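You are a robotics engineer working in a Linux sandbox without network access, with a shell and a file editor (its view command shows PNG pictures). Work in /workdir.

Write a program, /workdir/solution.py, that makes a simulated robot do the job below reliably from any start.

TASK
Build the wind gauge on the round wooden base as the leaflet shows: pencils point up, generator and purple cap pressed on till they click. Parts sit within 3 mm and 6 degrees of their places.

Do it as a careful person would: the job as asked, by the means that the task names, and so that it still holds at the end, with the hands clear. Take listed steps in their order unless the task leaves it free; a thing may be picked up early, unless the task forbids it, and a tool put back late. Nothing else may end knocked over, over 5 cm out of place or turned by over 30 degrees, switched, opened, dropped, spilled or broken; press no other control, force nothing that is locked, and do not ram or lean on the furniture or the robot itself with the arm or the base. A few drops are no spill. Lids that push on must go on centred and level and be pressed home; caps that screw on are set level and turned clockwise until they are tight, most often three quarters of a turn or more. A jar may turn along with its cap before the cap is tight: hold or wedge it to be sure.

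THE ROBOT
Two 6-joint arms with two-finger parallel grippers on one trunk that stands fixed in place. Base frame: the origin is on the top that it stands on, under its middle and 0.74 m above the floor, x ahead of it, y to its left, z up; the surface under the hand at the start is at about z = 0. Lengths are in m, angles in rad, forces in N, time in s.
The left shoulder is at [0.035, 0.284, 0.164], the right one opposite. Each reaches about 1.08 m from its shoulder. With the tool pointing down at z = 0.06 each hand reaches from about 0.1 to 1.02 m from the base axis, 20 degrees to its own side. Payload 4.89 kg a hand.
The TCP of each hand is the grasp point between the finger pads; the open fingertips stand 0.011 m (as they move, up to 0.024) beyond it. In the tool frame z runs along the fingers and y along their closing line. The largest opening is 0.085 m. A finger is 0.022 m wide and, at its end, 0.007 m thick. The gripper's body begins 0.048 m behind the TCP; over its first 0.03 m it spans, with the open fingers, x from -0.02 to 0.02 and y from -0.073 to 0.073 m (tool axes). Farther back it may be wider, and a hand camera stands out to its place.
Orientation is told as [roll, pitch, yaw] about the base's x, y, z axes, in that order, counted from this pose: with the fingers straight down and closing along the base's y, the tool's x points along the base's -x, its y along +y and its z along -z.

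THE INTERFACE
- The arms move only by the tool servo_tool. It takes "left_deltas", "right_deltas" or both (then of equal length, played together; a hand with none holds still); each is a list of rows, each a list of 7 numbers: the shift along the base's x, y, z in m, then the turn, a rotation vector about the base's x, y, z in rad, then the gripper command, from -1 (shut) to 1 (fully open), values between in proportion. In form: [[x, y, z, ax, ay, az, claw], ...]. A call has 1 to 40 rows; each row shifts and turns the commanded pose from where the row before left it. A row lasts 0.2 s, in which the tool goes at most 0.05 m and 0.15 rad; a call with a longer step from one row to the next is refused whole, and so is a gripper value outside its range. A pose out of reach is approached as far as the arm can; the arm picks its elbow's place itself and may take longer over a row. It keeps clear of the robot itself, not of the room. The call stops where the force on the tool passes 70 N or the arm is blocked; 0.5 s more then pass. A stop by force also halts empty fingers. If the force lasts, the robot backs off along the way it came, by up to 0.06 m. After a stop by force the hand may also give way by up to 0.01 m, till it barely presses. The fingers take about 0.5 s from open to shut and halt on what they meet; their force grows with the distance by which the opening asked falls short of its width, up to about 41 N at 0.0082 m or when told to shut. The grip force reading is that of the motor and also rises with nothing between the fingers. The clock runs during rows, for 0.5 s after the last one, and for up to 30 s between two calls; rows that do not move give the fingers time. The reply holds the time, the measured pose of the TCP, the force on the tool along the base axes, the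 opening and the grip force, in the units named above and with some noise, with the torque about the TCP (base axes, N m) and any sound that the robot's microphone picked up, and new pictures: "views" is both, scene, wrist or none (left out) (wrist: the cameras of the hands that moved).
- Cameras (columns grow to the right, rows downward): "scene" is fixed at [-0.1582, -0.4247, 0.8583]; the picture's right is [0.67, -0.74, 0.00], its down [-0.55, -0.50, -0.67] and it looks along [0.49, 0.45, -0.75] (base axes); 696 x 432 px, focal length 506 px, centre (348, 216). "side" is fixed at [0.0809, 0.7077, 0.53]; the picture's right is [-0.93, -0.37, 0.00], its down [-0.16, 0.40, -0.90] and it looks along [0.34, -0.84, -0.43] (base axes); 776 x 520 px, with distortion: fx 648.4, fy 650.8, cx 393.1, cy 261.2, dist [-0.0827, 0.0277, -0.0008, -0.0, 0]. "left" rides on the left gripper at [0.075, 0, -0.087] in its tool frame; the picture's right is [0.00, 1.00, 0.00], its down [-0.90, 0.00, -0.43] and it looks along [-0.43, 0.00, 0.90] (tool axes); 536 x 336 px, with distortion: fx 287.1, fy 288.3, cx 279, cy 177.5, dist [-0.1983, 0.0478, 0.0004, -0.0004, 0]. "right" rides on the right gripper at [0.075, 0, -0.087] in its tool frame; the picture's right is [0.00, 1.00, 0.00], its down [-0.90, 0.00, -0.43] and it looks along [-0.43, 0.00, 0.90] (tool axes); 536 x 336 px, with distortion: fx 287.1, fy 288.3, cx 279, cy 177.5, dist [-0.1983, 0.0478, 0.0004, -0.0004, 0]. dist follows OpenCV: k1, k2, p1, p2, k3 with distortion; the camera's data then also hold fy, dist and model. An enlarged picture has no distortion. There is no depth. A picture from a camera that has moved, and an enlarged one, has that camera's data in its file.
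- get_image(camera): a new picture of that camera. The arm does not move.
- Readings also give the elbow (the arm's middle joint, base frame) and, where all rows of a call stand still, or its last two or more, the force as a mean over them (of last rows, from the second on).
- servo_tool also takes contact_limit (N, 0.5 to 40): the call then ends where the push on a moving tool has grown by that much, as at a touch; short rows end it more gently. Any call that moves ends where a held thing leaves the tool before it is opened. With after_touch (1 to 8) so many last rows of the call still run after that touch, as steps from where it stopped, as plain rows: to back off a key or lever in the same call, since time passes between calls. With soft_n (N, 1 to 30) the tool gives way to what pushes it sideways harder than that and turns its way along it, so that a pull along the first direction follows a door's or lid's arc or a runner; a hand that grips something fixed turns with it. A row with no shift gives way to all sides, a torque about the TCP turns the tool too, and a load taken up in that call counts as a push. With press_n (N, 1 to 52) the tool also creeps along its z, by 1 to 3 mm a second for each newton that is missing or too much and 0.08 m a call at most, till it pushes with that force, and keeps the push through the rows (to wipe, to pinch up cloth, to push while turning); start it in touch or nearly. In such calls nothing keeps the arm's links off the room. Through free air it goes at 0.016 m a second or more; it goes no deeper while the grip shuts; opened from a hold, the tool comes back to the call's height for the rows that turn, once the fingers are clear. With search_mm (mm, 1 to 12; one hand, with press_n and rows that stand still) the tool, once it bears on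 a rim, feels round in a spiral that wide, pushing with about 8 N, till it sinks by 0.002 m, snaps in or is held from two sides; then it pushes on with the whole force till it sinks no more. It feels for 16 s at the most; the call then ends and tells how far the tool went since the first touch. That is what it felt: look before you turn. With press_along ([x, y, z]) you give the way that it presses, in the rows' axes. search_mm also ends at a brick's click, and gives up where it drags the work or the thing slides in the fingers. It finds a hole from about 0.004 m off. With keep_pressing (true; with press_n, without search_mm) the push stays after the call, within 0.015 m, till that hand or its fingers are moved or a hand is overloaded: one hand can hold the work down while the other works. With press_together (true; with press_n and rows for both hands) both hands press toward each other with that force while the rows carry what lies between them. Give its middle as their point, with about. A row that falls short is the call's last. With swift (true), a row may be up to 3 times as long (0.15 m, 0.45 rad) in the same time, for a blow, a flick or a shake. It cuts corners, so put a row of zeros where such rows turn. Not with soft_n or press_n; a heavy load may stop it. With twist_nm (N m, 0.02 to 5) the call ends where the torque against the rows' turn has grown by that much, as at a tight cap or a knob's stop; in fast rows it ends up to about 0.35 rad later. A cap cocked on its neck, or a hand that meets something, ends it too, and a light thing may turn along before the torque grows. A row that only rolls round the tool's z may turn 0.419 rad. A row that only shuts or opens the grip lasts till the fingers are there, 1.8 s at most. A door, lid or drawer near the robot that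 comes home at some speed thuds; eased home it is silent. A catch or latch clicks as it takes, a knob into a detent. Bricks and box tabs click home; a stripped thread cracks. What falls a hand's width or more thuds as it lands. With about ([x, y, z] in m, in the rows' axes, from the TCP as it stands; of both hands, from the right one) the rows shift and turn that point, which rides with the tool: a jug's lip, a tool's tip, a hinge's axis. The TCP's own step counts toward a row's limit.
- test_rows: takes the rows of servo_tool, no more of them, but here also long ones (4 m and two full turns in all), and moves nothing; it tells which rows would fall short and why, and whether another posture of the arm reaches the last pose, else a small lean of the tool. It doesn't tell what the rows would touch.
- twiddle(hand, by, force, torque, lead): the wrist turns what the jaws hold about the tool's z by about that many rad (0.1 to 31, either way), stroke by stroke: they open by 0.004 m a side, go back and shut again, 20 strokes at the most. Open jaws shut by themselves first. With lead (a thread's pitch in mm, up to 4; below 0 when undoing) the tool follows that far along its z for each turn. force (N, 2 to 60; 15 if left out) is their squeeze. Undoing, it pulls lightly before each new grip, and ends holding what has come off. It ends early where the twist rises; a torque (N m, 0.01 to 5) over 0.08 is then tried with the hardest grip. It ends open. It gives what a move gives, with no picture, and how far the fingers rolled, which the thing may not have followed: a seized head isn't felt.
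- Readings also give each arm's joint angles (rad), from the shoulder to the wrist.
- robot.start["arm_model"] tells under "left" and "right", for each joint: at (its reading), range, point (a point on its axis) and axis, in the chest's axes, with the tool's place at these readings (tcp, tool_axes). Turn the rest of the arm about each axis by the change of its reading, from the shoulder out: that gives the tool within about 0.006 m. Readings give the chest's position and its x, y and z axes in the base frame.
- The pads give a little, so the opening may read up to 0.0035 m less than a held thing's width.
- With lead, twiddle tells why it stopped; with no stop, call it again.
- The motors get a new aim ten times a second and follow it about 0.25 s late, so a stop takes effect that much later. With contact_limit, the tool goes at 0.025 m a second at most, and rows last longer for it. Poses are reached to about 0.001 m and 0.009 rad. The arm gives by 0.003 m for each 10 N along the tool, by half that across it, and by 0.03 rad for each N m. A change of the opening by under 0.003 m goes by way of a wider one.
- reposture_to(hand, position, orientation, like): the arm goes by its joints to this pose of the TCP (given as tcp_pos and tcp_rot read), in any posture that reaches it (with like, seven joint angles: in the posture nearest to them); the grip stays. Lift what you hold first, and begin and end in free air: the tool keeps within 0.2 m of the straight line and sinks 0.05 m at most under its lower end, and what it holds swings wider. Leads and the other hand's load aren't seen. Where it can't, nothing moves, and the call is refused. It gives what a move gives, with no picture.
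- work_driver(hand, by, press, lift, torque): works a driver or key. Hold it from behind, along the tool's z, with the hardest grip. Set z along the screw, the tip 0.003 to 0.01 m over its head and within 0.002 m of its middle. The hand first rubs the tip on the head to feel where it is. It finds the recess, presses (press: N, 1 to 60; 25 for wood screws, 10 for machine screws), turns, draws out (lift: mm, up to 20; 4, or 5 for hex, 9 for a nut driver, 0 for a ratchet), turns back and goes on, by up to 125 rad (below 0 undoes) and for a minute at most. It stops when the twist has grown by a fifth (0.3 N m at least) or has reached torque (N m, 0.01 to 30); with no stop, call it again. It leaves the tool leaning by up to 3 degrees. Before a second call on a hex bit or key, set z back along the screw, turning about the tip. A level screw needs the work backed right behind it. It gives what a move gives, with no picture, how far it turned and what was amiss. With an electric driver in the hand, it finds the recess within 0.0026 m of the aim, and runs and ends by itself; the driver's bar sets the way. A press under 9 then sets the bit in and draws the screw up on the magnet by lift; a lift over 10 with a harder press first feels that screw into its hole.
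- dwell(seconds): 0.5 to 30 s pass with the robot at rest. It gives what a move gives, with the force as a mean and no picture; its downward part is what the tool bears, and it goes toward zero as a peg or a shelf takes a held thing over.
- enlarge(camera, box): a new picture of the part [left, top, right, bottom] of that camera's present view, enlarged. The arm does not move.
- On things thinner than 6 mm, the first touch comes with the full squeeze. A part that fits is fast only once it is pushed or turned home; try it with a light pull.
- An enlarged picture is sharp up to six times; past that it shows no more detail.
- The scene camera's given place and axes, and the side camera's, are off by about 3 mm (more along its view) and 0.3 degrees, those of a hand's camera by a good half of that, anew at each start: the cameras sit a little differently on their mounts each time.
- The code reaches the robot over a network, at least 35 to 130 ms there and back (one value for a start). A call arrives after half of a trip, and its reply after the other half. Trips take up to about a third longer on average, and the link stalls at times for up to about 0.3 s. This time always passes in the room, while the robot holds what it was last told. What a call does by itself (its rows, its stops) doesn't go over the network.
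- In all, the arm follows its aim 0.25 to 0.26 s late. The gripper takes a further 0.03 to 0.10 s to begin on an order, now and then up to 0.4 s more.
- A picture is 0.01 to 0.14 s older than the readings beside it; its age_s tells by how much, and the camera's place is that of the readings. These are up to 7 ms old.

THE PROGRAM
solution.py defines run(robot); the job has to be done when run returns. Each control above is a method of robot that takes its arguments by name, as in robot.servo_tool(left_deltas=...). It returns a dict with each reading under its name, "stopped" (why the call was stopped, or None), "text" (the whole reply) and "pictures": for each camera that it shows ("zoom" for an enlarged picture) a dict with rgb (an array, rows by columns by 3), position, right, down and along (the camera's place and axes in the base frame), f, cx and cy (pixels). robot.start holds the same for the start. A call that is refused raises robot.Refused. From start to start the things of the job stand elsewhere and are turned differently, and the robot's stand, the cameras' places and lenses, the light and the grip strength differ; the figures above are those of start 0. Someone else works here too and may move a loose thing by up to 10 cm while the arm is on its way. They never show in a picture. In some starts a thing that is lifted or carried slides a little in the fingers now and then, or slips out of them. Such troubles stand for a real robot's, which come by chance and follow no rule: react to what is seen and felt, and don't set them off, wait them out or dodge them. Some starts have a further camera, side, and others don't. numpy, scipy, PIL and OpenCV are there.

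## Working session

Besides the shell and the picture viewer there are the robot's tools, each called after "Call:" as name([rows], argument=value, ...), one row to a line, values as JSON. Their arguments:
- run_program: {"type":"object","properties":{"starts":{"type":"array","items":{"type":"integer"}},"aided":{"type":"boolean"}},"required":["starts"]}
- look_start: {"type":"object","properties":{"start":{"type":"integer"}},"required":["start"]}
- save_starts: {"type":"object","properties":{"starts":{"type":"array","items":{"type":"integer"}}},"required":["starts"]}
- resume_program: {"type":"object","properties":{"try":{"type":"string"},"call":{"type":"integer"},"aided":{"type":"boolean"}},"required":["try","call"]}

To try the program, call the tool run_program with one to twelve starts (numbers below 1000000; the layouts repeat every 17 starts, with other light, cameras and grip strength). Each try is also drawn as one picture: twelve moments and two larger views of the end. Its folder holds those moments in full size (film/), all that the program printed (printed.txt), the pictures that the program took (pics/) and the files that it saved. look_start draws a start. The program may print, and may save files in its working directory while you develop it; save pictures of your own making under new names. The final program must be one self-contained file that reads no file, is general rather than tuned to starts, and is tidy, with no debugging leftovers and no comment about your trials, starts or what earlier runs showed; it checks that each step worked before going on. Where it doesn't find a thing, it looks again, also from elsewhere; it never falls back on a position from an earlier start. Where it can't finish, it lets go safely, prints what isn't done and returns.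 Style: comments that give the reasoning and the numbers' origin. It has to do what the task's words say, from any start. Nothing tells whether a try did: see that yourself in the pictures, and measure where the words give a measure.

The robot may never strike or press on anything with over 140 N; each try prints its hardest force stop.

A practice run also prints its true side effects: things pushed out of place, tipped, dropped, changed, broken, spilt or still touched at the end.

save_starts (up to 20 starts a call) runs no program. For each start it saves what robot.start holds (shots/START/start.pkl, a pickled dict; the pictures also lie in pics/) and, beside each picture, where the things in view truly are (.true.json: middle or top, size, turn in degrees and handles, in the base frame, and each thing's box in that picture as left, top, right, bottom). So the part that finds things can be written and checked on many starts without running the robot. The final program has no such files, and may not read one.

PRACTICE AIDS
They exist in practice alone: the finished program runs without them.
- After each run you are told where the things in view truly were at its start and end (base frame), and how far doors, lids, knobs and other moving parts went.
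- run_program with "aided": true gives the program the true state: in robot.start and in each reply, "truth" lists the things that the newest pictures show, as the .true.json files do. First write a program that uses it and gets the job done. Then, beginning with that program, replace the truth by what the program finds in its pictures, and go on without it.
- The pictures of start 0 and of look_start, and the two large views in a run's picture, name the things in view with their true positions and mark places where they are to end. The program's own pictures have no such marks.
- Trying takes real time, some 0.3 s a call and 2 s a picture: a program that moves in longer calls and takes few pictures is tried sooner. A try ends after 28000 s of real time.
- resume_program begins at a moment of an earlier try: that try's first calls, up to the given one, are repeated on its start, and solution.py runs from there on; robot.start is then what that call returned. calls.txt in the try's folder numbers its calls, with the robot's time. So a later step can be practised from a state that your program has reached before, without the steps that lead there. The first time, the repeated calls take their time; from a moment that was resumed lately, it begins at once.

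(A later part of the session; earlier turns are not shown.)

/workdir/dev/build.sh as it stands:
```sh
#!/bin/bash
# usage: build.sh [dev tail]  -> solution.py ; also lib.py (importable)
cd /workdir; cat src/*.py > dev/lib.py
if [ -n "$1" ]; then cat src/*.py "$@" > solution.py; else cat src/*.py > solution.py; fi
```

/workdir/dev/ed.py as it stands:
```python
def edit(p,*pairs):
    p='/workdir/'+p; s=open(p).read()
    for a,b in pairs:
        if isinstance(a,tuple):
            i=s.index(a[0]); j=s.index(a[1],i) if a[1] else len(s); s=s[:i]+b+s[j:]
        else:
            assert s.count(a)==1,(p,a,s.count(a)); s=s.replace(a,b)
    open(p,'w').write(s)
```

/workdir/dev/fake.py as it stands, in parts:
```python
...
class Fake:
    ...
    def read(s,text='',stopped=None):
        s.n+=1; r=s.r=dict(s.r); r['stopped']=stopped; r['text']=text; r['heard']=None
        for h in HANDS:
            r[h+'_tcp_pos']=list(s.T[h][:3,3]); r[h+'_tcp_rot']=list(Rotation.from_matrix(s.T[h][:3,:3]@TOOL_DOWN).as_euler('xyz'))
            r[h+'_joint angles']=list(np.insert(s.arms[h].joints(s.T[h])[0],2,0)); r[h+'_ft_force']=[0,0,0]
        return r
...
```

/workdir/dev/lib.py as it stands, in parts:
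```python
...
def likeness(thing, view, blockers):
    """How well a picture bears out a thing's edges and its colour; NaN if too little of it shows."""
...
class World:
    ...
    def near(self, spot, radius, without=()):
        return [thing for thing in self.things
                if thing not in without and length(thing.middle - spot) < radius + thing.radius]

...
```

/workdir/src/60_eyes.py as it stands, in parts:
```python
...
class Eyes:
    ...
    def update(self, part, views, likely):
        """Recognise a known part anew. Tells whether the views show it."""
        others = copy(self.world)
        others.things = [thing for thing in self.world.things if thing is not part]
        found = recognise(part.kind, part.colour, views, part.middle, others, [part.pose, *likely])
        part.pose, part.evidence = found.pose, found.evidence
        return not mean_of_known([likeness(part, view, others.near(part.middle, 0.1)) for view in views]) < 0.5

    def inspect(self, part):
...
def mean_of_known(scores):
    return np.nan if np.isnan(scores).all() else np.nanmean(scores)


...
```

View /tmp/o.png

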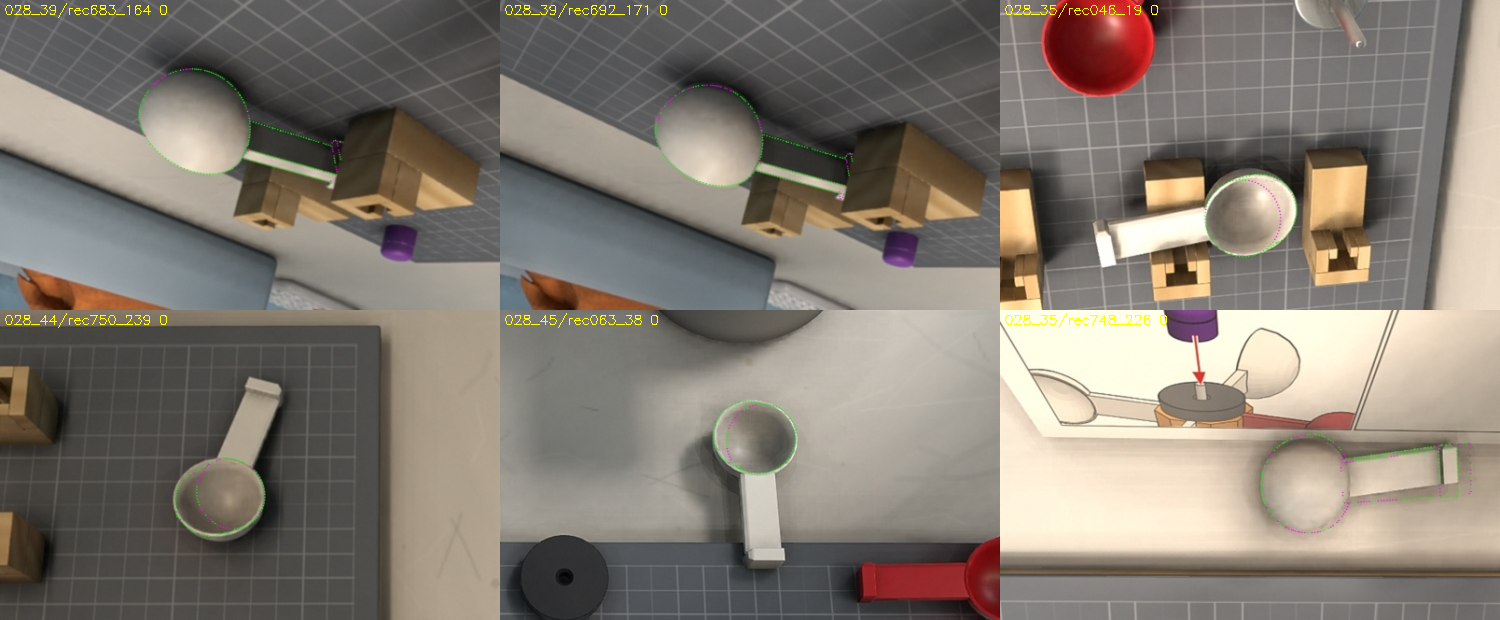

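```bash
cd /workdir && cat > /tmp/e6.py <<'EOF'
from ed import edit
edit('src/60_eyes.py',
('''        """Recognise a known part anew. Tells whether the views show it."""''','''        """Recognise a known part anew. Tells whether the views show it; a single one may have it in the shade."""'''),
("        return not mean_of_known([likeness(part, view, others.near(part.middle, 0.1)) for view in views]) < 0.5\n",
 "        scores = [likeness(part, view, others.near(part.middle, 0.1)) for view in views]\n        return not mean_of_known(scores) < (0.4 if len(views) == 1 else 0.5)\n"))
EOF
dev/py /tmp/e6.py; dev/build.sh; cat dev/fake.py
```

```text
# kinematic stand-in for the robot: no vision, no physics; tests the planning
from ld import *
import io,contextlib
class Fake:
    class Refused(Exception): pass
    def __init__(s,start,reading):
        s.start=start; s.arms={h:Arm(start,h) for h in HANDS}; s.r=dict(reading); s.n=0; s.t=0; s.width={}; s.worst=[]
        s.T={h:frame(Rotation.from_euler('xyz',reading[h+'_tcp_rot']).as_matrix()@TOOL_DOWN,reading[h+'_tcp_pos']) for h in HANDS}
    def read(s,text='',stopped=None):
        s.n+=1; r=s.r=dict(s.r); r['stopped']=stopped; r['text']=text; r['heard']=None
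        for h in HANDS:
            r[h+'_tcp_pos']=list(s.T[h][:3,3]); r[h+'_tcp_rot']=list(Rotation.from_matrix(s.T[h][:3,:3]@TOOL_DOWN).as_euler('xyz'))
            r[h+'_joint angles']=list(np.insert(s.arms[h].joints(s.T[h])[0],2,0)); r[h+'_ft_force']=[0,0,0]
        return r
    def dwell(s,seconds): s.t+=1; return s.read()
    def servo_tool(s,**k):
        h='left' if 'left_deltas' in k else 'right'; rows=np.array(k[h+'_deltas']); s.t+=0.2*len(rows)+0.5; text=''
        assert length(rows[:,:3]).max()<=0.05 and length(rows[:,3:6]).max()<=0.15,rows
        o=other(h); ob=s.arms[o].bulk(s.arms[o].joints(s.T[o]))
        for row in rows:
            T=moved(s.T[h],row[:6]); q=s.arms[h].joints(T)
            if np.isnan(q).any(): text='out of reach (limits)'; s.worst.append(f'limit {h} {s.arms[h].joints(s.T[h])[0]} {[sys._getframe(i).f_code.co_name for i in (2,3,4)]}'); break
            g=ball_gap(s.arms[h].bulk(q),ob)[0]
            if g<-0.004 and not s.meeting: s.worst.append(f'arms {g*1000:.0f}')
            s.T[h]=T
        s.r[h+'_opening']=max((rows[-1,6]+1)/2*FULL_OPENING,s.width.get(h,0))
        return s.read(text)
    meeting=False
class FV:
    def __init__(s,rig,hand): s.hand=hand; s.camera=rig.pose(hand)@rig.mounts[hand]; s.eye=s.camera[:3,3]
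    def shows(s,p,b=()): return np.ones(len(p),bool)
Rig.snap=lambda s,hand,points=None: FV(s,hand)
Eyes.refit=lambda s,t,views,*a: [1.0]*len(views)
Eyes.update=lambda s,*a: True
Eyes.review=lambda s,hand,*a: FV(s.rig,hand)
Rig.trim=lambda *a: None
def _press(s,hand,way,force,most):
    st=CUR.get('step')
    if force>2: s.glide(hand,moved(s.pose(hand),way*max(most-3*MM,0))); s.clicks+=1
    else: s.glide(hand,moved(s.pose(hand),way*0.008))
Rig.press=_press
CUR={}
_co=Builder.close_on
def co(s,part,hold): s.rig.robot.width[hold.hand]=hold.grip.width; _co(s,part,hold)
Builder.close_on=co
_lg=Builder.let_go
def lg(s,hand,op): s.rig.robot.width[hand]=0; _lg(s,hand,op)
Builder.let_go=lg
_ho=Builder.hand_over
def ho(s,*a):
    s.rig.robot.meeting=True
    try: _ho(s,*a)
    finally: s.rig.robot.meeting=False
Builder.hand_over=ho
def fake(path):
    b,start=load(path); r=Fake(start,b.rig.reading); b.rig.robot=r; b.setbacks=(Setback,); b.rig.clicks=0
    for k,v in vars(Builder(r)).items(): vars(b).setdefault(k,v)
    for k,v in vars(Rig(r,b.world)).items(): vars(b.rig).setdefault(k,v)
    for k,v in vars(World()).items(): vars(b.world).setdefault(k,v)
    return b
def first_ck(d): return min(glob.glob(d+'/ck_*.pkl'),key=lambda f:int(f.split('_')[-1][:-4]))
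def desc(h):
    T=h.tool; return f"{h.hand} w{h.grip.width/MM:.0f} lean{np.degrees(angle_between(T[:3,2],-Z)):.0f} az{np.degrees(heading(T[:3,2])):.0f} tip{carry(h.in_part,[0,0,tip_reach(h.grip.width)])/MM} gap{h.gap/MM:.0f} so{h.standoff} c{h.cost:.1f}+{h.grip.cost(h.depth):.1f}"
import json
def true_leaflet(n):
    n=int(n)%17
    tr=[t for f in glob.glob(f'/workdir/shots/{n}/pics/*true.json') for t in (lambda j:j if isinstance(j,list) else j['things'])(json.load(open(f))) if 'leaflet' in t['name']]
    return (tr[0]['centre'],tr[0]['yaw']+90) if tr else {11:([0.55,0.14,0],-2),5:([0.596,0.266,0],4)}.get(n)
def start_of(n):
    d=glob.glob(f'/workdir/runs/023_start{n}') or glob.glob(f'/workdir/runs/019_start{n}')
    b=fake(first_ck(d[0])); w=b.world; t=true_leaflet(n)
    if t:
        pose=shift(*(np.array(t[0])*(1,1,0)-w.foot))@turn(Z,t[1]*DEG)@shift(-0.0965)@SHEET[0]; w.leaflet=pose@LEAFLET[0],LEAFLET[1]
    else: w.leaflet=ANY_LEAFLET; print('no leaflet')
    return b
_cu=Eyes.close_up
def cu(s,things,*a):
    try: return _cu(s,things,*a)
    except Setback:
        if len(things)>1: print('  (no second view)')
        raise
Eyes.close_up=cu
_pp=plan_push
def plan_push(rig,part):
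    r=_pp(rig,part); print('  push',(part.middle-rig.world.foot)*1000,'mouth%.1f'%part.pose[2,1],r and (r[0],(r[1][:3,3]-rig.world.foot)*1000,r[2]*1000)); return r
import ld; ld.plan_push=plan_push
```

```bash
cd /workdir && sed -i 's/^def plan_push(rig,part):/def plan_push(rig,part,d):/; s/r=_pp(rig,part);/r=_pp(rig,part,d);/; s/,r\[2\]\*1000)); return r/,(r[2]-r[1])[:3,3]*1000)); return r/' dev/fake.py && sed -i 's/^    for k,v in vars(World()).items()/    b.loosened=0\n&/' dev/fake.py && cat dev/e_fake.py; T=400 dev/fk 22 23 ; cat /tmp/fk_22.txt /tmp/fk_23.txt | cut -c1-160 | tail -20
```

```text
from fake import *
Builder.ATTEMPTS=5
for n in sys.argv[1:]:
    b=start_of(n); t0=time.time(); print('==',n,flush=True)
    for step in b.steps:
        if not b.persist(step.title,b.attempt,step):
            b.persist('free',b.free_hands); p=b.world.loose(step.colour)[0]; p.pose,p.loose,step.part=step.seat,False,p
        if b.rig.robot.worst: print(step.title,b.rig.robot.worst[:4]); b.rig.robot.worst=[]
    b.persist('back',b.stand_back)
    print('  calls',b.rig.robot.n,'sim',round(b.rig.robot.t),'cpu',round(time.time()-t0),flush=True)
== 22
  push [  19.43 -246.68   22.19] mouth0.5 ('left', array([  70.09, -233.1 ,   58.42]), array([-84.46, -22.63,   0.  ]))
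scoop 4: the scoop had to be moved to get a grip on it
  calls 444 sim 1005 cpu 65
no leaflet
== 23
  push [  -2.67 -127.03   22.56] mouth0.5 ('right', array([  49.21, -139.03,   37.42]), array([-48.25,   0.  ,   0.  ]))
scoop 4: the scoop had to be moved to get a grip on it
  calls 442 sim 1029 cpu 68
== 22
  push [  19.43 -246.68   22.19] mouth0.5 ('left', array([  70.09, -233.1 ,   58.42]), array([-84.46, -22.63,   0.  ]))
scoop 4: the scoop had to be moved to get a grip on it
  calls 444 sim 1005 cpu 65
no leaflet
== 23
  push [  -2.67 -127.03   22.56] mouth0.5 ('right', array([  49.21, -139.03,   37.42]), array([-48.25,   0.  ,   0.  ]))
scoop 4: the scoop had to be moved to get a grip on it
  calls 442 sim 1029 cpu 68
```

```bash
cd /workdir && sed -e "s/^STOP=15/STOP=1/" dev/t_full.py > /tmp/t_res.py; dev/build.sh dev/harness.py /tmp/t_res.py
```

```text
(no output)
```

Call:
run_program(starts=[45], aided=true)

```text
start 45: the program ran to its end; ended at 260 s after 133 calls; force stops 0; side effects: none; picture: runs/029_start45/film.png
truly, at the start (base frame, m): half pencil middle [0.22, 0.32, 0.056], turned -90.0 degrees; spacer sleeve middle [0.284, 0.367, 0.032], turned -78.0 degrees; half pencil middle [0.275, 0.32, 0.056], turned -70.0 degrees; spacer sleeve middle [0.348, 0.37, 0.032], turned 70.0 degrees; half pencil middle [0.33, 0.32, 0.056], turned -50.0 degrees; spacer sleeve middle [0.215, 0.116, 0.032], turned 165.0 degrees; tower deck middle [0.284, 0.463, 0.022], turned -90.0 degrees; rotor hub middle [0.158, 0.33, 0.021], turned -82.0 degrees; wind scoop middle [0.165, 0.07, 0.019], turned 88.0 degrees; wind scoop middle [0.121, -0.002, 0.011], turned 180.0 degrees; wind scoop middle [0.365, -0.005, 0.019], turned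 62.0 degrees; wind scoop middle [0.223, 0.009, 0.019], turned 7.0 degrees; locking disc middle [0.162, -0.08, 0.016], turned 102.0 degrees; small generator middle [0.171, 0.22, 0.043], turned 52.0 degrees; spindle cap middle [0.237, -0.038, 0.02], turned 80.0 degrees; calculator middle [0.57, -0.425, 0.01], turned -102.0 degrees
truly, at the end (base frame, m): half pencil middle [0.22, 0.32, 0.056], turned -91.0 degrees; spacer sleeve middle [0.284, 0.367, 0.032], turned -78.0 degrees; half pencil middle [0.275, 0.32, 0.056], turned -70.0 degrees; spacer sleeve middle [0.348, 0.37, 0.032], turned 70.0 degrees; half pencil middle [0.321, 0.205, 0.068], turned -48.0 degrees; spacer sleeve middle [0.215, 0.116, 0.032], turned 165.0 degrees; tower deck middle [0.284, 0.463, 0.022], turned -90.0 degrees; rotor hub middle [0.158, 0.33, 0.021], turned -82.0 degrees; wind scoop middle [0.165, 0.07, 0.019], turned 88.0 degrees; wind scoop middle [0.121, -0.002, 0.011], turned 180.0 degrees; wind scoop middle [0.365, -0.005, 0.019], turned 62.0 degrees; wind scoop middle [0.223, 0.009, 0.019], turned 7.0 degrees; locking disc middle [0.162, -0.08, 0.016], turned 102.0 degrees; small generator middle [0.171, 0.22, 0.043], turned 52.0 degrees; spindle cap middle [0.237, -0.038, 0.02], turned 80.0 degrees; tower base middle [0.285, 0.205, 0.028], turned -90.0 degrees
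done 1
```

```bash
cd /workdir; sed -n '/> close_on/,$p' runs/029_start45/log.txt | grep -v TEXT | cut -c1-170 | head -40
```

```text
 > close_on
   #104 t217.8 r 5r d[  1.55   0.15 -10.19] c-0.64 {'soft_n': 30, 'contact_limit': 5} -> [329.7 320.1 112.2] F[0.0, -0.6, 0.7] op15.4 
   #105 t220.2 r 9r d[  0.09   0.01 -29.89] c-0.64 {'soft_n': 30, 'contact_limit': 5} -> [329.6 319.6  83.2] F[-0.4, -0.1, -0.3] op15.4 
   #106 t221.6 r 3r d[0. 0. 0.] c-0.91 {} -> [329.6 319.7  83.4] F[-0.35, -0.22, 1.36] op7.9 
   #107 t222.9 r 4r d[ 0.  0. 12.] c-0.91 {'soft_n': 30, 'contact_limit': 5} -> [329.5 319.7  94.6] F[-1.1, -0.4, 0.0] op7.9 
   #108 t225.1 r 8r d[ 0.  0. 65.] c-0.91 {'soft_n': 30} -> [329.4 319.5 159.6] F[-0.5, 0.6, 1.3] op7.9 
 > bring
   #109 t227.9 r 11r d[  -8.57 -114.85  -30.14] c-0.91 {} -> [321.3 203.3 130.2] F[-0.17, -0.14, -0.24] op7.9 
   #110 t228.9 r 2r d[-0.47  1.35 -0.74] c-0.91 {'soft_n': 30, 'contact_limit': 5} -> [321.2 204.8 129.5] F[0.4, -0.3, 0.5] op7.9 
 > take_aim
   #113 t233.7 l 13r d[-155.47 -239.81  -69.07] c0.04 {} -> [375.2 299.4 134.7] F[0.06, -0.53, 0.24] op44.1 
   fit116_50_pencil moved[-0.36 -0.01  0.26 -0.03  0.13  0.  ] at[320.85 205.21  58.2 ] tilt0.3 sc[0.9  0.93]
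   fit116_51_base moved[-0.27  0.18 -0.28 -0.02  0.16  0.1 ] at[284.87 205.32  11.59] tilt0.1 sc[0.86 0.75]
 > insert
   #117 t238.8 r 4r d[ -0.13   0.2  -10.68] c-0.91 {'soft_n': 30, 'contact_limit': 5} -> [320.7 205.3 118.9] F[-0.2, -0.5, -0.5] op7.9 
   #118 t239.7 r 2r d[ 0.37 -0.4  -0.  ] c-0.91 {'press_n': 1} -> [321.3 204.5 118. ] F[0.2, 0.0, 0.1] op7.9 
   #119 t240.7 r 2r d[-0.23  0.41  0.  ] c-0.91 {'press_n': 1} -> [321.1 204.7 116.8] F[-0.3, -0.3, 0.6] op7.9 
   #120 t242.5 r 6r d[-0.   0.  -0.6] c-0.91 {'press_n': 4} -> [321.2 204.9 106.3] F[-0.1, 0.2, 0.3] op7.9 
   #121 t244.2 r 6r d[-0.   0.  -0.6] c-0.91 {'press_n': 4} -> [321.2 204.8  95.8] F[-0.2, 0.3, 0.7] op7.9 
   #122 t246.0 r 6r d[-0.   0.  -0.6] c-0.91 {'press_n': 4} -> [321.4 205.1  95.5] F[-0.1, -1.9, 4.4] op7.9 
   fit126_52_pencil moved[ 0.07  0.2  -0.18  0.11  0.05 -0.  ] at[321.21 205.94  24.02] tilt0.3 sc[0.93 0.9 ]
 > let_go
   #127 t250.6 r 3r d[0. 0. 0.] c-0.64 {} -> [321.4 205.2  95.6] F[-0.2, 0.06, -0.17] op15.3 
   #128 t252.6 r 7r d[ 0.25  0.07 60.  ] c-0.64 {'soft_n': 30} -> [321.  205.2 155.3] F[0.4, 0.6, -0.5] op15.3 
 > check
   fit131_53_base moved[ 0.05  0.01 -0.01  0.05 -0.14  0.  ] at[284.93 205.33  11.58] tilt0.1 sc[0.82 0.87]
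   fit131_54_pencil moved[-0.53 -0.43 -0.37 -0.12 -0.14  0.  ] at[320.69 205.51  23.66] tilt0.1 sc[0.92 0.87]
  CHECK pencil 1 [-0.23  0.13  0.06 -0.01  0.15  0.  ]
   #132 t258.1 l 12r d[153.67 236.43  67.39] c0.04 {} -> [526.3 536.6 201.6] F[0.15, 0.47, 0.33] op44.1 
   #133 t260.0 r 6r d[-78.67 -41.68  46.19] c0.04 {} -> [243.  164.5 202.1] F[-0.47, -0.2, 0.67] op44.4 
end call 133 pics 53 real 367 in calls 305
```

```bash
cd /workdir && wc -l src/*.py && ls runs | tail -20 && cat dev/t_full.py && cat dev/build.sh
```

```text
   112 src/10_head.py
   192 src/20_shapes.py
   150 src/30_parts.py
   168 src/40_arms.py
   371 src/45_vision.py
   213 src/46_finding.py
   158 src/48_room.py
   362 src/50_rig.py
   280 src/55_grips.py
   256 src/60_eyes.py
   332 src/70_work.py
    11 src/80_run.py
  2605 total
026_start9
027_start1
027_start11
027_start15
027_start16
027_start5
027_start9
028_start35
028_start36
028_start38
028_start39
028_start40
028_start43
028_start44
028_start45
028_start46
028_start47
028_start49
028_start50
029_start45

RESUME=''
STOP=15
def ck(b,p):
    s=b.setbacks; b.setbacks=None; b.eyes.recent=[]; save((b,p.start),f'ck_{p.n}.pkl'); b.setbacks=s
def guarded(f,*a):
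    try: f(*a)
    except Setback: raise
    except Exception: traceback.print_exc(file=LOG); raise
_print=print
def print(*a,**k):
    if not k: a=[str(a[0])[:60].replace('the ',''),*a[1:]] if ': ' in str(a[0])[:16] else a
    _print(*a,**k)
def run(robot):
    t0=time.time()
    if RESUME:
        p=Proxy(robot,int(RESUME.split('_')[-1][:-4])); b,p.start=load(RESUME,p); b.rig.reading={**b.rig.reading,**robot.start}; b.rig.clicks=0; b.setbacks=Setback,robot.Refused,ValueError,cv2.error; CUR['robot']=p
    else:
        p=Proxy(robot); CUR['robot']=p; b=Builder(p)
    w=b.world
    try:
        if not RESUME:
            b.persist('survey',b.survey); log('survey short',{c:w.shortage(c) for c in KIT if w.shortage(c)},[(t.colour,round(terr(t,p.seen.values()))) for t in w.loose() if terr(t,p.seen.values())>3])
        for step in b.steps[:STOP]:
            if step.part: continue
            ck(b,p); log('=====',step.title,'call',p.n,'pics',p.pics,'real',round(time.time()-t0),'in calls',round(p.t))
            if not b.persist(step.title,guarded,b.attempt,step): break
        ck(b,p)
        b.persist('back',guarded,b.stand_back)
    except Exception: print(traceback.format_exc()[-300:]); traceback.print_exc(file=LOG)
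    log('end call',p.n,'pics',p.pics,'real',round(time.time()-t0),'in calls',round(p.t))
    print('done',sum(bool(s.part) for s in b.steps))
#!/bin/bash
# usage: build.sh [dev tail]  -> solution.py ; also lib.py (importable)
cd /workdir; cat src/*.py > dev/lib.py
if [ -n "$1" ]; then cat src/*.py "$@" > solution.py; else cat src/*.py > solution.py; fi
```

```bash
cd /workdir && dev/build.sh dev/harness.py dev/t_full.py && python -c "import ast;ast.parse(open('solution.py').read())" && rm -rf /tmp/src_bak6 && cp -r src /tmp/src_bak6
```

```text
(no output)
```

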